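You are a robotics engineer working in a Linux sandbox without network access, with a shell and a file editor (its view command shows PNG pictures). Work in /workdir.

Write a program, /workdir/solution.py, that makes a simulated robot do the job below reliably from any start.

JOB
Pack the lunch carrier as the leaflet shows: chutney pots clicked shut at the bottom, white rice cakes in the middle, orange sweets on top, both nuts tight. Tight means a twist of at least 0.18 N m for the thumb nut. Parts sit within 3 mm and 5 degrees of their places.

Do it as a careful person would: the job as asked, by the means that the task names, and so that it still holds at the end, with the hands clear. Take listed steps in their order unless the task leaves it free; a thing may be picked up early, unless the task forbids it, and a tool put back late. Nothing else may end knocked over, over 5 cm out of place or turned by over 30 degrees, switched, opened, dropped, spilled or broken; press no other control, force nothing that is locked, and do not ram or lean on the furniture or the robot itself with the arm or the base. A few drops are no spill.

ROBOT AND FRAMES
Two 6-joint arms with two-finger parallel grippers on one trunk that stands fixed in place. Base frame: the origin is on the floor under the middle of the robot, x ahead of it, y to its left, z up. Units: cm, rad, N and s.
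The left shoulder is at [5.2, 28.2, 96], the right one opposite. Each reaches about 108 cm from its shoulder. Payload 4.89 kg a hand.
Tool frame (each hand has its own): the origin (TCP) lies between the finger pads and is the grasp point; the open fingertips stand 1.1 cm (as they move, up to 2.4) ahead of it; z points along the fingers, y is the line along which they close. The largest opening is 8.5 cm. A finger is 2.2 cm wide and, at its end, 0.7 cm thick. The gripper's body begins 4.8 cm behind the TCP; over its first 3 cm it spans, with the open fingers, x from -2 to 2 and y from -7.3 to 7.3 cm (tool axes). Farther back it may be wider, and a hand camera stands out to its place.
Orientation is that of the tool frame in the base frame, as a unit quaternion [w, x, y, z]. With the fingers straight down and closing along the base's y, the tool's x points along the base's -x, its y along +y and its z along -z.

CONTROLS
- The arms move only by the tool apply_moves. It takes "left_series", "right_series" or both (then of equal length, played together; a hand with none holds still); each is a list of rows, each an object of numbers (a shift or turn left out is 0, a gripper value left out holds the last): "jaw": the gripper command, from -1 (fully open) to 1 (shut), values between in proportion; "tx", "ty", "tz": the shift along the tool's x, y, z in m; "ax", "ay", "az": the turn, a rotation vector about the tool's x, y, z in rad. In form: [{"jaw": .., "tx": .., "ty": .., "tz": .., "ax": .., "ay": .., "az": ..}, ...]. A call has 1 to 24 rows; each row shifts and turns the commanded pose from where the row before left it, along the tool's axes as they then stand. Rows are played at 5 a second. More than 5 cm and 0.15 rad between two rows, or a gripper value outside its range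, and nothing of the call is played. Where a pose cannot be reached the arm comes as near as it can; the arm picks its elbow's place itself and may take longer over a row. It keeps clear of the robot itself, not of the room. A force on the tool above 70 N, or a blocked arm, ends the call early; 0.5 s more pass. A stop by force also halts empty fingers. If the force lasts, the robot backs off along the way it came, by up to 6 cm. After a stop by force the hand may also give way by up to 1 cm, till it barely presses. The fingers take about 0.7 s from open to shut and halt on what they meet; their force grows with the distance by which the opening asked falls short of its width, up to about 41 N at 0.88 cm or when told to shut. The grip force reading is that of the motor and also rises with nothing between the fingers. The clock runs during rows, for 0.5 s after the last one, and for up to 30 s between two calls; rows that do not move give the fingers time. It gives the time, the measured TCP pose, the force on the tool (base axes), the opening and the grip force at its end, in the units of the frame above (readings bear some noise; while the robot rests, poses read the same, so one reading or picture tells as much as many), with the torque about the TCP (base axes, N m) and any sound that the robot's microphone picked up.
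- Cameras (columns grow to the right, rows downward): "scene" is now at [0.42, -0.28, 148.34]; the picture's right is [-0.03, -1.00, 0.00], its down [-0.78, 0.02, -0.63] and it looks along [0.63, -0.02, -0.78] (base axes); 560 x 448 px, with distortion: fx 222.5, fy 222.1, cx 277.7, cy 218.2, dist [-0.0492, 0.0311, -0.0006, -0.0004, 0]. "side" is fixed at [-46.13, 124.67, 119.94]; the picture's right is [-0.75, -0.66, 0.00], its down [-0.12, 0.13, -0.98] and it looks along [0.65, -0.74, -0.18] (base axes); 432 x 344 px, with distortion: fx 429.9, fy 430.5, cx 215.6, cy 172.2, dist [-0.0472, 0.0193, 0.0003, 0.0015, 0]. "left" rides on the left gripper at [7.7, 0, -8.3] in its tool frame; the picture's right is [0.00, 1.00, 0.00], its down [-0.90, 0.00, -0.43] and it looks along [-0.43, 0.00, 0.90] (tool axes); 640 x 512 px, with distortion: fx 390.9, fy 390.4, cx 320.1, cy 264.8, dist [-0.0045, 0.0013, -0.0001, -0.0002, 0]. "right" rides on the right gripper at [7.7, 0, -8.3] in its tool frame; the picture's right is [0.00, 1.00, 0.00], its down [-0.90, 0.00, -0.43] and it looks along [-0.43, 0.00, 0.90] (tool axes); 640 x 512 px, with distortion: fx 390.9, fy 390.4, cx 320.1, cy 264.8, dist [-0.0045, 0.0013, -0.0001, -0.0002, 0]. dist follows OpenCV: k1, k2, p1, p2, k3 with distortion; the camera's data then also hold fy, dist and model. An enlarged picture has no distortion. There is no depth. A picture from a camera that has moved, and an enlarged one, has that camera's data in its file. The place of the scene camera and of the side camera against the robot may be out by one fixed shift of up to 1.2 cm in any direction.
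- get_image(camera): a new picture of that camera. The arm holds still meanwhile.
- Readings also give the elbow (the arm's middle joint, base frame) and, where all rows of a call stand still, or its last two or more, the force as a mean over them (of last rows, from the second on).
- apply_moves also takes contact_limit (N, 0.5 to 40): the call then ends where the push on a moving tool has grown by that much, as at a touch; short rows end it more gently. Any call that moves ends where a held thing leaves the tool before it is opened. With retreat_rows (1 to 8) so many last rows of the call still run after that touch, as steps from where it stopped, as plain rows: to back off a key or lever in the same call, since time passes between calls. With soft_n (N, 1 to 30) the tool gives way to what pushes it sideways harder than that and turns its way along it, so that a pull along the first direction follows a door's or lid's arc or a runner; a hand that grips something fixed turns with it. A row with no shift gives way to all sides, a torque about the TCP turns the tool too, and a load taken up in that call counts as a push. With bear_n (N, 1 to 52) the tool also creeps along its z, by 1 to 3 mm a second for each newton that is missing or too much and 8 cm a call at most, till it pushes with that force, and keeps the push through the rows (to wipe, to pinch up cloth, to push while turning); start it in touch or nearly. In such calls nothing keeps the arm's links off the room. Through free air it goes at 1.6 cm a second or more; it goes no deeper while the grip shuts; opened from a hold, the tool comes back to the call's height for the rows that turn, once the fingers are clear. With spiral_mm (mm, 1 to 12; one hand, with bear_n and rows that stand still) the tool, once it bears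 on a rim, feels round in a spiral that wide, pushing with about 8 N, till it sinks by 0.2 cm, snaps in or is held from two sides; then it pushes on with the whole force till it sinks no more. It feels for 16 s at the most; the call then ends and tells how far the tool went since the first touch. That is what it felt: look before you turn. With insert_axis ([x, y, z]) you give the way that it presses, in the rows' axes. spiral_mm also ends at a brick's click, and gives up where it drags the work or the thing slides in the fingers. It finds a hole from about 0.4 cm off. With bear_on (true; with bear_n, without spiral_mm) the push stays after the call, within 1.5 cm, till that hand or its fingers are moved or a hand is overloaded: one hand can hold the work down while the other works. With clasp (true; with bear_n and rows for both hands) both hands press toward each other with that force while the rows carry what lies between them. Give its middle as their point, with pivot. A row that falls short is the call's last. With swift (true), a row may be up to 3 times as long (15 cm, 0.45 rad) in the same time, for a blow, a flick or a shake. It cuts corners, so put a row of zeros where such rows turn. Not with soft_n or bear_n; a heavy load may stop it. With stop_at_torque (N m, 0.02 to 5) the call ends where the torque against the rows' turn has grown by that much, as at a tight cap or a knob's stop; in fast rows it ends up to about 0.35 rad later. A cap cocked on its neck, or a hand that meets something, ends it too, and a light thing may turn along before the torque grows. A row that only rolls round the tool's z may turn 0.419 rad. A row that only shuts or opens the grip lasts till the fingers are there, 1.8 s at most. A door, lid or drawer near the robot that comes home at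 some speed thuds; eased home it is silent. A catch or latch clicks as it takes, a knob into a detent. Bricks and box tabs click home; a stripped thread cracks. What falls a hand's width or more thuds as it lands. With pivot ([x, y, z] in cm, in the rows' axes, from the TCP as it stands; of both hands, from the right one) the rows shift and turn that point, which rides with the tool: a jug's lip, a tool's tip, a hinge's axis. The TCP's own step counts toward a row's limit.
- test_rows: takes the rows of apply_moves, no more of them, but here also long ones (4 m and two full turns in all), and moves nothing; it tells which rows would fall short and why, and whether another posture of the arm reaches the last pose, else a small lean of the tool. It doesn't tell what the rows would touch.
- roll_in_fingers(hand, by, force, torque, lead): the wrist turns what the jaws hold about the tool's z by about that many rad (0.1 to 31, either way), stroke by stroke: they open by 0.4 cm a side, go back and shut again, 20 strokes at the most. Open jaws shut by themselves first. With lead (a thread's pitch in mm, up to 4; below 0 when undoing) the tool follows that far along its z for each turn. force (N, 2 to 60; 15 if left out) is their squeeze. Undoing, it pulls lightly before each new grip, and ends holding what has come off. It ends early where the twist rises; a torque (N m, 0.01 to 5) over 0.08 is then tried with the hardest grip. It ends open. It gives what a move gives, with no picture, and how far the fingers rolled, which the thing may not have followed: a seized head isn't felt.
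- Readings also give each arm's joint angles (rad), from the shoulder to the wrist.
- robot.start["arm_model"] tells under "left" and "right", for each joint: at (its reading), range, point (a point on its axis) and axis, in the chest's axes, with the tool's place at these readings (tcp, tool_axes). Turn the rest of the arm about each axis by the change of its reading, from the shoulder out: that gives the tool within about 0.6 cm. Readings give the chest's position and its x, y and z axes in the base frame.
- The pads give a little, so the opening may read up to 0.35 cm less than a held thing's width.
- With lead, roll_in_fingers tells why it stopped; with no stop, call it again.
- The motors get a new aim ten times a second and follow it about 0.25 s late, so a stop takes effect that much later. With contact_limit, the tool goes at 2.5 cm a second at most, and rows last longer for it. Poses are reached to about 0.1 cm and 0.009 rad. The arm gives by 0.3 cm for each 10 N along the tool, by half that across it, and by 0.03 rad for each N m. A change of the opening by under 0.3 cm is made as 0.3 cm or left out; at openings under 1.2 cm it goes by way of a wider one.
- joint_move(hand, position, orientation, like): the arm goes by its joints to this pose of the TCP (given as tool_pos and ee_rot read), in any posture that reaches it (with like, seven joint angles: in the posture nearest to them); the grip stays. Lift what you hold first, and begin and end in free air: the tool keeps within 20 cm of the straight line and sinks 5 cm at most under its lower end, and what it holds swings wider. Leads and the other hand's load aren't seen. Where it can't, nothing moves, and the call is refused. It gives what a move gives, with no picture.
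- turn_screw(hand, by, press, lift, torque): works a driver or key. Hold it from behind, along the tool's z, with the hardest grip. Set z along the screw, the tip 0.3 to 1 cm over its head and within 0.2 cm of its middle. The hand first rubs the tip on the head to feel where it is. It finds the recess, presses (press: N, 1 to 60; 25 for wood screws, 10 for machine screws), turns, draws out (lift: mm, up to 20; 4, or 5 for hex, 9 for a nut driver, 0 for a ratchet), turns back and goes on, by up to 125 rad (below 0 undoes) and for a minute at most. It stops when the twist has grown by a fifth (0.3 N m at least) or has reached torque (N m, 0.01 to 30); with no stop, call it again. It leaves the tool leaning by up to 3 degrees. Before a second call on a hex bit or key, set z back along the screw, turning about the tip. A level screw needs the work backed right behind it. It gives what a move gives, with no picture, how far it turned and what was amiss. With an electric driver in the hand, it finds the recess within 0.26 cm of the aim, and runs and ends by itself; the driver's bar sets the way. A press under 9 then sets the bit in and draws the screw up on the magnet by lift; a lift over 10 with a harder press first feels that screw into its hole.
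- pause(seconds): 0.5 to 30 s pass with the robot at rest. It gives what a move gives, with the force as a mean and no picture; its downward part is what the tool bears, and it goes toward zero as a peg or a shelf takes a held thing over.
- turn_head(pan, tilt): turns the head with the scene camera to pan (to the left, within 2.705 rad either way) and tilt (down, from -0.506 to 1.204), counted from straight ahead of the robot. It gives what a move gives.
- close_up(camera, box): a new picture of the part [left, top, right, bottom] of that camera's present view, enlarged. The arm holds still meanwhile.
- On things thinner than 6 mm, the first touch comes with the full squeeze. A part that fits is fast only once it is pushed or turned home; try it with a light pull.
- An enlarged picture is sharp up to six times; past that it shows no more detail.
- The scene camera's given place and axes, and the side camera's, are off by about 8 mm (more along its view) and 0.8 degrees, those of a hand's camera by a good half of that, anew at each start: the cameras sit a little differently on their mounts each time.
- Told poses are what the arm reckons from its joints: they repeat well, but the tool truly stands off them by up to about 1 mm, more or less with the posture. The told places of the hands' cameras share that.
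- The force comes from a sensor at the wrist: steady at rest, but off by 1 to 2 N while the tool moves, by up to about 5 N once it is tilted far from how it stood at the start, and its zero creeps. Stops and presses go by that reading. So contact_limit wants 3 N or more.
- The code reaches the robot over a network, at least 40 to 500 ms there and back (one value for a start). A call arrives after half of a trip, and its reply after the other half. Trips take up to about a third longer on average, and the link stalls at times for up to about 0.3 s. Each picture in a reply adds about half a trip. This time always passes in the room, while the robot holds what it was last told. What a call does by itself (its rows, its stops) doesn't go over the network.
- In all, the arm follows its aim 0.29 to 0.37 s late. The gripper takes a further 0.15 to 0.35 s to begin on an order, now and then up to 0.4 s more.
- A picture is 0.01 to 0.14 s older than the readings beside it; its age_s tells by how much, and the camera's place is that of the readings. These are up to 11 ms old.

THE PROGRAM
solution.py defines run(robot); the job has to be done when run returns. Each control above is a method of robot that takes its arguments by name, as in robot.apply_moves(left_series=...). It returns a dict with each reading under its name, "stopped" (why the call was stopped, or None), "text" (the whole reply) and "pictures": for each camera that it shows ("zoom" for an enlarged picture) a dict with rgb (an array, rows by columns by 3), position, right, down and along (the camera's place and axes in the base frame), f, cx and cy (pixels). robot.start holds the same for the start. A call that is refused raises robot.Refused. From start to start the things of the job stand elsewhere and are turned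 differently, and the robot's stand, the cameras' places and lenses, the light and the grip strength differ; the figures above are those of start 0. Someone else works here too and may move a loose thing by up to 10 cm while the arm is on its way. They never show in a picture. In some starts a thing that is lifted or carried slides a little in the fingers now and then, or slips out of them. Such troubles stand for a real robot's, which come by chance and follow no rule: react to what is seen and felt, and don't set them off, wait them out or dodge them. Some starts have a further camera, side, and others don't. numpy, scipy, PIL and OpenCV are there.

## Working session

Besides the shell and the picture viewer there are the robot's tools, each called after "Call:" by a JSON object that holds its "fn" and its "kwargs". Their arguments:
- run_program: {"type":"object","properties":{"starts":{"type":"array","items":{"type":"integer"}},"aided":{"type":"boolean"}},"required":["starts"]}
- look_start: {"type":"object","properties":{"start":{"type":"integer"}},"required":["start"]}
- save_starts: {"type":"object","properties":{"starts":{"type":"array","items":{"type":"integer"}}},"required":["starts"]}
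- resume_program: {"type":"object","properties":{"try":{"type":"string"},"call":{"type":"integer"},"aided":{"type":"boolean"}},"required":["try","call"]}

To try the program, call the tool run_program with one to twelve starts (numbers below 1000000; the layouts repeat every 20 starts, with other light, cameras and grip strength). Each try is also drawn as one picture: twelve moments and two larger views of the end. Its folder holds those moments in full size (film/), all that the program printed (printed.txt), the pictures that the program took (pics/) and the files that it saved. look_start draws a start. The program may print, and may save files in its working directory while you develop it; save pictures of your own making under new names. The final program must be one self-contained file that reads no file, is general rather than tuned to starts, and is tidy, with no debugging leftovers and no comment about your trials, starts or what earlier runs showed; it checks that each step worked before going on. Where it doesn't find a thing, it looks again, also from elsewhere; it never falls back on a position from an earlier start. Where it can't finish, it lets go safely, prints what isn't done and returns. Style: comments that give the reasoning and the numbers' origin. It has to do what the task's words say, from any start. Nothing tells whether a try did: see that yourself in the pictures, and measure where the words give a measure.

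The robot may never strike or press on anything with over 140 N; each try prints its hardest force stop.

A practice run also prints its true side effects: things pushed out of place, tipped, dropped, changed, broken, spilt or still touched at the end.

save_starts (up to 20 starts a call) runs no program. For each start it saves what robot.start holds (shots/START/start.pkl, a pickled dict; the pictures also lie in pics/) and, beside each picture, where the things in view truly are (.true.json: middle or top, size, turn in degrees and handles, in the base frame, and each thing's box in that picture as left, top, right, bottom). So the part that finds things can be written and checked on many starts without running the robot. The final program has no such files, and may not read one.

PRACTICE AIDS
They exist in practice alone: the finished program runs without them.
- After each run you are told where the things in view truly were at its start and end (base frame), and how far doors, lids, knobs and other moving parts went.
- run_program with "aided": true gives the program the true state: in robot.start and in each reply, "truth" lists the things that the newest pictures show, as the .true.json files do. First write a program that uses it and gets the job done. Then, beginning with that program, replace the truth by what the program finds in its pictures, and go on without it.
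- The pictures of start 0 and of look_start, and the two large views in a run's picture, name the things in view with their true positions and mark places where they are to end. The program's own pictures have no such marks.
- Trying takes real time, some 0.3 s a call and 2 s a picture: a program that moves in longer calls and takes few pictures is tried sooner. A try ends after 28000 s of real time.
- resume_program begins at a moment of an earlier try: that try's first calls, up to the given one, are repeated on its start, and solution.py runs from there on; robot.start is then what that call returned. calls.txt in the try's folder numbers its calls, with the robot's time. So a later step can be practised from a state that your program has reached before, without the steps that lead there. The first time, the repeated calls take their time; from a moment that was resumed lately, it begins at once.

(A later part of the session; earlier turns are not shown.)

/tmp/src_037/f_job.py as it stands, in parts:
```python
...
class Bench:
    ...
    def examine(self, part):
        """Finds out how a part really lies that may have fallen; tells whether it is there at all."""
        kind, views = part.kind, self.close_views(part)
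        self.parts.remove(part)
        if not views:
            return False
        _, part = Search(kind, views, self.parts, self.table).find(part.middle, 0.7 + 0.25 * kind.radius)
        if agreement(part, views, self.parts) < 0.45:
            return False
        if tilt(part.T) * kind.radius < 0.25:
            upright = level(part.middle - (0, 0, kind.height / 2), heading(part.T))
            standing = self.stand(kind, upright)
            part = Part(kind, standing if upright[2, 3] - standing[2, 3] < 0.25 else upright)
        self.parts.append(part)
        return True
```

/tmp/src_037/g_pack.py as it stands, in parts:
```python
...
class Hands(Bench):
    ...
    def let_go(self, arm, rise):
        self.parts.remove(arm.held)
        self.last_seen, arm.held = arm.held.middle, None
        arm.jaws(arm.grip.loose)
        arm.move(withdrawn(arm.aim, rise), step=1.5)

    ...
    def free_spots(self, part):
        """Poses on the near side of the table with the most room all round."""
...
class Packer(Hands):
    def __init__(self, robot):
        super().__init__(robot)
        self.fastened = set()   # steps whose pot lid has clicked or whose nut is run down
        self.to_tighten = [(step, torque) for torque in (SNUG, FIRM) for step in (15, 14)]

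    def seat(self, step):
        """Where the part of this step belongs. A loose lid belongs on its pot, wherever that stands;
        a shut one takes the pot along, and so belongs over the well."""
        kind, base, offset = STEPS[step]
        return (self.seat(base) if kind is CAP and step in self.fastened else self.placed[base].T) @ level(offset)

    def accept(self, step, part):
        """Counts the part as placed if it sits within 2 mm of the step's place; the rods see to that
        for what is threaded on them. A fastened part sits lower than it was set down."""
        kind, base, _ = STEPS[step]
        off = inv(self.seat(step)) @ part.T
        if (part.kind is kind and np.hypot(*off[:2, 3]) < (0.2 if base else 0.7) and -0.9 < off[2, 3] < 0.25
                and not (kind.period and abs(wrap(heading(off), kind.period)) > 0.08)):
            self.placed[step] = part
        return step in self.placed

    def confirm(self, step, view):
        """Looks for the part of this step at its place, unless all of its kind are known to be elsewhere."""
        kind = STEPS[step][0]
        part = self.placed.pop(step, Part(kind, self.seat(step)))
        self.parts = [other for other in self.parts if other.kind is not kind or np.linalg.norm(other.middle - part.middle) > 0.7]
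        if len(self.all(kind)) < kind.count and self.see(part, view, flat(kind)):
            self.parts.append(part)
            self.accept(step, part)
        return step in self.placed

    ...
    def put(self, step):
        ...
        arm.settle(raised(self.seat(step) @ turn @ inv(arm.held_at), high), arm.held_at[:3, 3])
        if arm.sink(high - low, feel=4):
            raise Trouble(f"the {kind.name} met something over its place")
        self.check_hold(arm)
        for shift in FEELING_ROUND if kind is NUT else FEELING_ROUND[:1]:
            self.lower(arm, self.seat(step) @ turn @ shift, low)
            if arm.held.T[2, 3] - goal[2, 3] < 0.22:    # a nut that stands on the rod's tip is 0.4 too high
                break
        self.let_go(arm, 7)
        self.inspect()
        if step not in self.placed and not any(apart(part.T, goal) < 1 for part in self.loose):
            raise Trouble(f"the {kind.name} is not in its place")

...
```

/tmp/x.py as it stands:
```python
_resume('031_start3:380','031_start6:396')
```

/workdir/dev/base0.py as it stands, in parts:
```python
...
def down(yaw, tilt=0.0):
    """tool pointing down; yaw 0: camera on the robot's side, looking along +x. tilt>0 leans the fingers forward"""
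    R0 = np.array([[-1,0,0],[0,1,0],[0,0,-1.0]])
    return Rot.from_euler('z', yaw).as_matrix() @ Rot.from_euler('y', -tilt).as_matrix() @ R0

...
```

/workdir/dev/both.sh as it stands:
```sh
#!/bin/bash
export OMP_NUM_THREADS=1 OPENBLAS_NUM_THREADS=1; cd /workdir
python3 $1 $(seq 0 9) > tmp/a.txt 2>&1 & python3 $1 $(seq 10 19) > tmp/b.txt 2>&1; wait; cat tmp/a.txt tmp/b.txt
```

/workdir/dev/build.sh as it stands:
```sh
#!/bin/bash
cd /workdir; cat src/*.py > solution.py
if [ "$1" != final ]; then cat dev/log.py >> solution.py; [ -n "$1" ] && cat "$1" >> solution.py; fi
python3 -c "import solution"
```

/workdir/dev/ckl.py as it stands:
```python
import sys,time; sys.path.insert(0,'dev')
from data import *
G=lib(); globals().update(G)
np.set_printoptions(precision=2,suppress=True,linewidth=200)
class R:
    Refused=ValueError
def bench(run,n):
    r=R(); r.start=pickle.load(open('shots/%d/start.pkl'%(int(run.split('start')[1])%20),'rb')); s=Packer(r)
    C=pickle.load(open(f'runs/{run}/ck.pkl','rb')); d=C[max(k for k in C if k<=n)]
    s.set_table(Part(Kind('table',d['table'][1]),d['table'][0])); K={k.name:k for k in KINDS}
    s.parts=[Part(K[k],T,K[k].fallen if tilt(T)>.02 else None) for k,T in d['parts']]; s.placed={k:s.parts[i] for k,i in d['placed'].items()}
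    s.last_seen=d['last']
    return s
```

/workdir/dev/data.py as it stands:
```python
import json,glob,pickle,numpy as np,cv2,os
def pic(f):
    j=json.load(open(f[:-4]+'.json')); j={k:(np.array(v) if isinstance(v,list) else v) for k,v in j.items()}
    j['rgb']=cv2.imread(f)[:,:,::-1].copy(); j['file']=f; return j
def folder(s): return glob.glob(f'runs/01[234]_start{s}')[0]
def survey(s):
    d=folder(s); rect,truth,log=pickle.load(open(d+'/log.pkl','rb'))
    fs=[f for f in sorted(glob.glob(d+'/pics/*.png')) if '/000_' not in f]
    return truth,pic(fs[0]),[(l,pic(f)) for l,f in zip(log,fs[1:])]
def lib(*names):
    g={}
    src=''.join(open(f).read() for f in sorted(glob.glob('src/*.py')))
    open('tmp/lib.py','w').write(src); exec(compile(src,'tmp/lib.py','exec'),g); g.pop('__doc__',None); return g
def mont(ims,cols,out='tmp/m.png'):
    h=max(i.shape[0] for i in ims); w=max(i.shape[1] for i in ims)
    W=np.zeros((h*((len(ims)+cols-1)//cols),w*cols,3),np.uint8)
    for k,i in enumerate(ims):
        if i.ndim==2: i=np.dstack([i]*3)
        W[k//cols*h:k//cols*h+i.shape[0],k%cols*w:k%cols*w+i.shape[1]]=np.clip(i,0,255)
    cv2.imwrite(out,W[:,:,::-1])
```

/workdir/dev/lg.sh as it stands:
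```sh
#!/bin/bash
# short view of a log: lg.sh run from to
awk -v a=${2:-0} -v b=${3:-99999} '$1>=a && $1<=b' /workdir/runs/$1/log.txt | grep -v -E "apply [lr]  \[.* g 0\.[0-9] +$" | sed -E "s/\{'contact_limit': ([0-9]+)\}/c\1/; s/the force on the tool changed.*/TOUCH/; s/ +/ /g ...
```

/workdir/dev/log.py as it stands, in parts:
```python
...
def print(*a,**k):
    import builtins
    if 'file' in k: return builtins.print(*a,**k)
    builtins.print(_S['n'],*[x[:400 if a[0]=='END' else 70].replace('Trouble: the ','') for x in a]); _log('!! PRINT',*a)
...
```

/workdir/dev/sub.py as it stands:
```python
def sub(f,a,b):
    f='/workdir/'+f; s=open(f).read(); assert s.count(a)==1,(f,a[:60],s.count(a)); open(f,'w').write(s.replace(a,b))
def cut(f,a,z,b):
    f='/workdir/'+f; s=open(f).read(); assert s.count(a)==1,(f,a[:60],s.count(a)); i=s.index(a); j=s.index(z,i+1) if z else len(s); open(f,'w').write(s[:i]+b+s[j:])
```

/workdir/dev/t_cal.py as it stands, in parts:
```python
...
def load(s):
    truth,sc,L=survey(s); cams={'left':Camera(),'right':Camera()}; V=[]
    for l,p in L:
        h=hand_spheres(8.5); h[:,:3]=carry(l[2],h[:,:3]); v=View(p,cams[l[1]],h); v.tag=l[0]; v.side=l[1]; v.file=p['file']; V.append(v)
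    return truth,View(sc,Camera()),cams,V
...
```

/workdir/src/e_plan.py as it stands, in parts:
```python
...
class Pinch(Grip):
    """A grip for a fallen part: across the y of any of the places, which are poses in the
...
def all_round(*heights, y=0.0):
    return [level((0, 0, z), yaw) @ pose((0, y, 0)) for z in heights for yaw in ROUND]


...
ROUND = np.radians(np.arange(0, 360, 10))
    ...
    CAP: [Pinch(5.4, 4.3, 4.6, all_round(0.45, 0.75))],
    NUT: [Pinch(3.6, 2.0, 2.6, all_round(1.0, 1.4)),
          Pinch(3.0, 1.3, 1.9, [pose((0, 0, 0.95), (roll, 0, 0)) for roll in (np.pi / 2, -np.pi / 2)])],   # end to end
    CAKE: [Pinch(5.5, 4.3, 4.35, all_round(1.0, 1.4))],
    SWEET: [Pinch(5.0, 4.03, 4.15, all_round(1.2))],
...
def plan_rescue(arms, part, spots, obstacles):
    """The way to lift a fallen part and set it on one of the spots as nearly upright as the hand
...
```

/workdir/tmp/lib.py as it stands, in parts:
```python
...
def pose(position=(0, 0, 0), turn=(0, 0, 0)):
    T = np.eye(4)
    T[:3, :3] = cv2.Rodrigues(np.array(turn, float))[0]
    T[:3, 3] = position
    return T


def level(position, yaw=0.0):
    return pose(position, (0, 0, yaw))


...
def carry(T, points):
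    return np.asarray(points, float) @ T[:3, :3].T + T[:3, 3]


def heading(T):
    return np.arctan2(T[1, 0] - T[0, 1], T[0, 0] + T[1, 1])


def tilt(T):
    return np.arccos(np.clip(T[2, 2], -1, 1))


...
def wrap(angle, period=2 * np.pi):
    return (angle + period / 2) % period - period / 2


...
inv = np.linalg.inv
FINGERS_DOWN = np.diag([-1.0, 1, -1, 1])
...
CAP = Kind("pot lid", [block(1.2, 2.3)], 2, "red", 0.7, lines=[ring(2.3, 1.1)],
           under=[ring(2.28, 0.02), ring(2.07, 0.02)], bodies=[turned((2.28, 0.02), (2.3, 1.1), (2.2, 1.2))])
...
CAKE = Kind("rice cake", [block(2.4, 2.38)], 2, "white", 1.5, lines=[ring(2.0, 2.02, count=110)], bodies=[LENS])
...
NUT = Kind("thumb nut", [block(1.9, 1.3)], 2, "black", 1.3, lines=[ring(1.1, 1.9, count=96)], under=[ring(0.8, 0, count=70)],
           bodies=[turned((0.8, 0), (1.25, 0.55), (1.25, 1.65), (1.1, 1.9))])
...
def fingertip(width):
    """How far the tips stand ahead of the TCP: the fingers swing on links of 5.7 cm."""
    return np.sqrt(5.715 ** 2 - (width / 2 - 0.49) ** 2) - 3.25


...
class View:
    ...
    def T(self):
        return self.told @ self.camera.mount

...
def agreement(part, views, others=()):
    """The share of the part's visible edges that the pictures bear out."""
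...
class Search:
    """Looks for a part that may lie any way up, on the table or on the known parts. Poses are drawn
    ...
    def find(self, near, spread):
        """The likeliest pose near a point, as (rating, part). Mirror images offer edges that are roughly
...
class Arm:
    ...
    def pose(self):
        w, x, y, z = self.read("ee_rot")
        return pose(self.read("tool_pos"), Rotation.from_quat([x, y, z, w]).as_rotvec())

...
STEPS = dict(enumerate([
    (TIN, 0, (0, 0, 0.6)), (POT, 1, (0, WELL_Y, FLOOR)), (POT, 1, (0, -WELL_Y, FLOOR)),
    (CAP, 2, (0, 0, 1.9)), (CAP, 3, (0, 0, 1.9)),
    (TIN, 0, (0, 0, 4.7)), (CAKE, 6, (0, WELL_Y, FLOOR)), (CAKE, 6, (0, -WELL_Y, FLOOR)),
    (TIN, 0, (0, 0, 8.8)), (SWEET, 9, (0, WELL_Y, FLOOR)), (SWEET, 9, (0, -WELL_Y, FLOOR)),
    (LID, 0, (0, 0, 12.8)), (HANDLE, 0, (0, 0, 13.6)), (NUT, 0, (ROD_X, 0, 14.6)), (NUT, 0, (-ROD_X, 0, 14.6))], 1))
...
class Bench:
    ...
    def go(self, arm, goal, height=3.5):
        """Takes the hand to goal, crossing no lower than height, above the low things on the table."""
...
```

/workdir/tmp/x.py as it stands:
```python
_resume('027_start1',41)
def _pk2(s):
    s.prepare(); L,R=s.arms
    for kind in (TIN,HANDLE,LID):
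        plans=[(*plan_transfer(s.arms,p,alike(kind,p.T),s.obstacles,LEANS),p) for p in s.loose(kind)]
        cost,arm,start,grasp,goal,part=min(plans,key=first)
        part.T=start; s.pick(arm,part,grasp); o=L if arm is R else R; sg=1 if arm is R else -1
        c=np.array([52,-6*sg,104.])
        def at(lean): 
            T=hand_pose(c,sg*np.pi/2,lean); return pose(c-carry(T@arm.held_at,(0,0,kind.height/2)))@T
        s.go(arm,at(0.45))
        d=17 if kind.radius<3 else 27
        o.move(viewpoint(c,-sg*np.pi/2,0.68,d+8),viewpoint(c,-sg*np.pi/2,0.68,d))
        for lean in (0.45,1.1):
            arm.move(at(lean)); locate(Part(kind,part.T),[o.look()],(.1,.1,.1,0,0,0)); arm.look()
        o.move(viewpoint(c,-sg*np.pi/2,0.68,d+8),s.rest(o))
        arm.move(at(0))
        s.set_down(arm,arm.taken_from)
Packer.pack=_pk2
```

View /workdir/tmp/m.png

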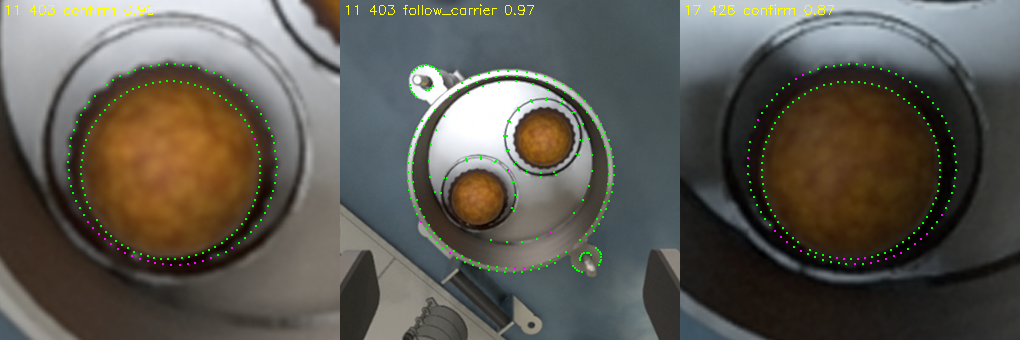

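```bash
cd /workdir && cat > /tmp/e.py <<'E'
import sys; sys.path.insert(0,'dev')
from sub import *
e='src/e_plan.py'; g='src/g_pack.py'
cut(e,'''    NUT: [Pinch(3.6''','    CAKE: [Pinch','''    # A nut that has rolled against something is taken end to end, off its axis.
    NUT: [Pinch(3.6, 2.0, 2.6, all_round(1.0, 1.4)),
          Pinch(2.7, 1.3, 1.9, [T @ pose(turn=(roll, 0, 0)) for T in all_round(0.95, y=0.6)[::6] for roll in ROUND[9::18]])],
''')
cut(g,'''    def seat(self, step):''','    def confirm(','''    def seat(self, step):
        """Where the part of this step is to go. What it sits on may itself be a millimetre out; making up
        for half of that leaves it near its place on both counts. A shut lid takes its pot along."""
        kind, base, offset = STEPS[step]
        under = self.placed[base].T
        share = 1 if kind is CAP and step in self.fastened else 0.5
        return (pose(share * (self.seat(base) - under)[:3, 3]) @ under if base else under) @ level(offset)

    def accept(self, step, part):
        """Counts the part as placed if it sits well within the 3 mm allowed: half of that at first, a little
        more with each new attempt. The rods see to it for what is threaded on them. A fastened part sits
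        lower than it was set down."""
        kind, base, _ = STEPS[step]
        off = inv(self.seat(step)) @ part.T
        allowed = np.clip(0.11 + 0.04 * self.attempts[step], 0.15, 0.25) if base else 0.7
        if (part.kind is kind and np.hypot(*off[:2, 3]) < allowed and -0.9 < off[2, 3] < 0.25
                and not (kind.period and abs(wrap(heading(off), kind.period)) > 0.08)):
            self.placed[step] = part
        return step in self.placed

''')
sub(g,'''        self.fastened = set()   # steps''','''        self.attempts = dict.fromkeys(STEPS, 0)
        self.fastened = set()   # steps''')
sub(g,'''        self.let_go(arm, 7)
''','''        self.let_go(arm, 7)
        self.attempts[step] += 1
''')
E
python3 /tmp/e.py; cat > /tmp/t.py <<'E'
import sys; sys.path.insert(0,'dev')
from ckl import *
s=bench('037_start17',680); p=[p for p in s.loose if tilt(p.T)>.1][0]; t=time.time()
r=plan_rescue(s.arms,p,s.free_spots(p),s.obstacles); print(r[0],r[1] and (r[1].side,r[2].width,[np.degrees(tilt(T@r[3]@FINGERS_DOWN)) for T in (p.T,r[4])],r[4][:3,3],np.degrees(tilt(r[4])),carry(inv(r[3]),(0,0,.95)),fingertip(1.9)),time.time()-t)
E
OMP_NUM_THREADS=1 python3 /tmp/t.py; W=150 dev/lg.sh 037_start18 153 192 | grep -v -E "placed|take_stock|found" | cut -c1-150| head -24;  W=150 dev/lg.sh 037_start25 606 660 | grep -v -E "take_stock|found" | cut -c1-150 | head -36
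```

```text
28.29814700342878 ('left', 1.9, [np.float64(52.00089657789017), np.float64(40.00000000005)], array([53.25,  3.  , 74.64]), np.float64(49.99999999995001), array([-0.5 ,  0.  ,  2.64]), np.float64(2.4464572323506477)) 2.296814203262329
153 fit follow_carrier tin q 0.97 moved [-0.05 -0.03 0.06] err [-0.06 0.02 0.07] yaw -0.2
153 fit confirm chutney pot q 0.86 c 0.06 moved [-0.02 0.07 0] err [-0.04 0.09 0.06]
153 fit confirm chutney pot q 0.93 c 1.00 moved [0 0.01 0] err [0.01 0.02 0.06]
153 fit inspect frame q 0.66 moved [0 0.01 0] [0 0 0.2] err [-0.06 0.05 0.01] yaw -0.0
153 PUT 4
153 plan pot lid [83.65 -13.27] cost 2.46 right lean 0 yaw 10 -> 53 [74.01 -1.38 76.91] 0.4s
153 plan pot lid [88.79 -8.34] cost 2.80 right lean 0 yaw 70 -> 53 [74.01 -1.38 76.91] 0.4s
156 fit reach pot lid q 0.98 c 1.00 moved [-0.03 -0.08 0] err [0.03 0.05 0.01]
160 r c5 [83.62 -13.25 77.15] F [0.2 -0.7 1.5] w 5.84 g 0.0 TOUCH
160 !! TROUBLE in put the fingers met something on the way to the pot lid
160 !! PRINT Trouble: the fingers met something on the way to the pot lid.
160 EMPTY_HAND
162 SURVEY
182 TAKE_STOCK
182 EXAMINE pot lid
190 search pot lid[85.1 -18.6 74.1]t0 near [85.08 -18.53 74.61] views 4 score 1.28 q 0.95 err [-0.04 0.01 0.07] 8s
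190 examined True pot lid[85.1 -18.6 74]
192 fit follow_carrier tin q 0.96 moved [0.01 -0.03 0.06] err [-0.03 0.02 0.07] yaw -0.2
192 fit confirm chutney pot q 0.81 c 0.04 moved [0.01 -0.01 0] err [-0.01 0.08 0.06]
192 fit confirm chutney pot q 0.95 c 1.00 moved [0.01 -0.01 0] err [0.04 0.01 0.06]
192 fit inspect frame q 0.64 moved [0.01 0 0] [0 0 -0.1] err [-0.03 0.04 0.01] yaw -0.1
192 PUT 4
192 plan pot lid [88.78 -8.33] cost 2.78 right lean 0 yaw 70 -> 53 [74.04 -1.39 76.91] 0.1s
192 plan pot lid [85.06 -18.59] cost 2.65 right lean 0 yaw 34 -> 53 [74.04 -1.39 76.91] 0.1s
607 fit check_hold thumb nut q 0.83 moved [0 0.04 0] err [0.05 -0.09 -0.08]
607 fit check_hold thumb nut q 0.82 moved [-0.02 0.03 0.04] err [0.03 -0.07 -0.05]
608 fit follow_carrier handle q 0.86 moved [0.04 -0.05 0] err [0.03 -0.05 0.01] yaw -0.4
608 fit put frame q 0.32 moved [-0.05 0.08 0] err [0.01 -0.13 -0.04] yaw -1.5
612 l c4 [63.23 6.47 93.13] F [-0.3 0.5 0.4] w 2.6 g 32.5 
613 fit check_hold thumb nut q 0.71 moved [0.03 -0.01 0] err [0.09 -0.11 0]
613 fit check_hold thumb nut q 0.70 moved [-0.03 -0.01 0.13] err [0.04 -0.07 0.13]
617 l c4 [63.15 6.39 92.42] F [-0.1 0.4 0.5] w 2.6 g 32.0 
618 l c3 [63.1 6.45 92.03] F [-1.7 2.3 0.7] w 2.6 g 32.2 TOUCH
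623 fit follow_carrier handle q 0.59 moved [-0.09 -0.04 0] [0 0 0.2] err [-0.06 -0.02 0.01] yaw -0.2
623 fit inspect frame q 0.17 moved [0.21 0.13 0] [0 0 -1.6] err [0.23 -0.27 -0.04] yaw -3.0
623 placed 0 1 2 3 4 5 6 7 8 9 10 11 12 13 14
623 !! TROUBLE in put the thumb nut is not in its place
623 !! PRINT Trouble: the thumb nut is not in its place.
623 EMPTY_HAND
625 SURVEY
642 TAKE_STOCK
644 fit follow_carrier handle q 0.65 moved [-0.05 -0.09 0] [0 0 -1.6] err [-0.06 -0.01 0.01] yaw -0.3
644 fit confirm thumb nut q 0.76 moved [-0.03 0.01 0] err [0 -0.07 0.01]
644 fit confirm thumb nut q 0.75 moved [-0.08 0.02 0] err [-0.03 0.03 0.01]
644 fit inspect frame q 0.00 moved [0 0 0] err [-0.1 -0.18 -0.04] yaw -1.3
644 placed 0 1 2 3 4 5 6 7 8 9 10 11 12 13 14 15
644 TURN_NUT thumb nut
644 plan thumb nut [63 6.53] cost 0.77 left lean 0 yaw -43 -> -43 [63 6.53 88.56] 0.0s
648 fit reach thumb nut q 0.79 moved [0.04 -0.03 0] err [0 -0.12 0.01]
651 l c5 [63.02 6.47 91.88] F [-0.2 0.0 0.9] w 4.04 g 0.1 
652 roll_ l {'by': 30 'torque': 0.23 'lead': 1.0} [62.98 6.58 91.62] F [-0.4 0.2 0.2] w 3.88 g 0.2 17.977 
653 roll_ l {'by': 19.42211184307752 'torque': 0.23 'lead': 1.0} [62.98 6.59 91.37] F [-0.8 -0.1 0.3] w 3.88 g 0.0 15.708 
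654 roll_ l {'by': 3.7141118430775197 'torque': 0.23 'lead': 1.0} [62.95 6.62 91.31] F [-0.1 -0.1 0.4] w 3.84 g 0.1 3.718 
658 fit follow_carrier handle q 0.77 moved [0.12 0.18 0] [0 0 -1.2] err [0.05 -0.06 0.01] yaw -0.5
658 fit confirm thumb nut q 0.76 moved [-0.16 -0.23 0] err [0.04 -0.02 0.01]
658 fit confirm thumb nut q 0.81 moved [-0.07 -0.02 0] err [0.01 0 0.01]
658 fit inspect frame q 0.00 moved [0 0 0] err [0.21 -0.13 -0.04] yaw -1.5
658 placed 0 1 2 3 4 5 6 7 8 9 10 11 12 13 14 15
658 TURN_NUT thumb nut 18
658 plan thumb nut [63.04 6.58] cost 1.53 left lean 0 yaw -45 -> -45 [63.04 6.58 87.96] 0.0s
```

```bash
cd /workdir && python3 -c "
import pickle; C=pickle.load(open('runs/037_start17/ck.pkl','rb')); print([(k,c['at']) for k,c in C.items() if k>500])"; echo "_resume('037_start17:680')" > /tmp/x.py; dev/build.sh /tmp/x.py; dev/both.sh dev/fake.py | grep -c -v TROUBLE; df -h /workdir | tail -1
```

```text
[(512, 'advance'), (526, 'advance'), (540, 'survey'), (564, 'advance'), (566, 'survey'), (592, 'advance'), (594, 'survey'), (617, 'advance'), (619, 'survey'), (653, 'advance'), (655, 'survey'), (680, 'advance'), (682, 'survey'), (706, 'advance'), (708, 'survey'), (742, 'advance'), (744, 'survey'), (769, 'advance'), (771, 'survey'), (794, 'advance')]
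20
/dev/vda        252G  5.0G   77G   7% /
```

Call:
{"fn": "resume_program", "kwargs": {"try": "037_start17", "call": 680, "aided": true}}

```text
start 17: the program ran to its end; ended at 2585 s after 257 calls; force stops 0; side effects: none; picture: runs/039_start17/film.png
truly, at the start (base frame, cm): carrier frame middle [77.1, -3.3, 81.5], turned -49.0 degrees; lunch tin middle [67.1, -15.8, 76.2], turned -54.0 degrees; lunch tin middle [53.0, -0.2, 76.2], turned -47.0 degrees; lunch tin middle [62.3, 11.7, 76.2], turned 139.0 degrees; carrier lid middle [102.6, -20.1, 75.2], turned -34.0 degrees; carrier handle middle [86.7, 4.3, 76.6], turned -40.0 degrees; chutney pot middle [78.7, -27.8, 75.7], turned -110.0 degrees; rice cake middle [83.1, -34.3, 75.6], turned 134.0 degrees; sweet ball middle [88.6, -39.9, 76.0], turned 134.0 degrees; chutney pot middle [83.2, -23.1, 75.7], turned 134.0 degrees; rice cake middle [88.8, -28.7, 75.6], turned 134.0 degrees; sweet ball middle [95.1, -36.6, 76.0], turned 115.0 degrees; pot lid middle [88.1, -11.9, 74.6], turned 142.0 degrees; thumb nut middle [71.0, 25.7, 74.9], turned 175.0 degrees; pot lid middle [95.5, -6.2, 74.6], turned 138.0 degrees; thumb nut middle [83.1, 26.1, 74.9], turned 79.0 degrees
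truly, at the end (base frame, cm): carrier frame middle [77.1, -3.3, 81.5], turned -49.0 degrees; lunch tin middle [77.1, -3.4, 76.8], turned -49.0 degrees; lunch tin middle [77.2, -3.3, 80.9], turned -49.0 degrees; lunch tin middle [77.1, -3.3, 85.0], turned 131.0 degrees; carrier lid middle [77.2, -3.4, 88.0], turned -49.0 degrees; carrier handle middle [77.2, -3.3, 90.2], turned -50.0 degrees; chutney pot middle [79.5, -1.3, 76.3], turned -59.0 degrees; rice cake middle [75.0, -5.3, 80.3], turned 166.0 degrees; sweet ball middle [79.4, -1.3, 84.8], turned -174.0 degrees; chutney pot middle [74.8, -5.3, 76.3], turned -173.0 degrees; rice cake middle [79.4, -1.3, 80.3], turned 167.0 degrees; sweet ball middle [74.9, -5.2, 84.8], turned -154.0 degrees; thumb nut middle [82.0, -8.9, 88.9], turned 44.0 degrees; thumb nut middle [72.3, 2.3, 88.9], turned 162.0 degrees; light switch rocker middle [76.7, 48.4, 119.3], turned to 7.0 degrees (shut -7.0, open 7.0)
truly, parts that move: light switch rocker turns from -7 (shut) to 7 (open) degrees: 7 at the start, 7 to 7 on the way, 7 at the end
690 thumb nut has slipped out.
716 Trouble: no way to take hold of the thumb nut.
752 thumb nut has slipped out.
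818 thumb nut has slipped out.
936 END lid 0.14 lid 0.11 tin 0.10 tin 0.10 tin 0.00 lid 0.14 handle 0.11 pot 0.15 cake 0.17 sweet 0.07 pot 0.07 cake 0.05 sweet 0.11 nut 0.07 nut 0.08
937 The carrier is packed.
```

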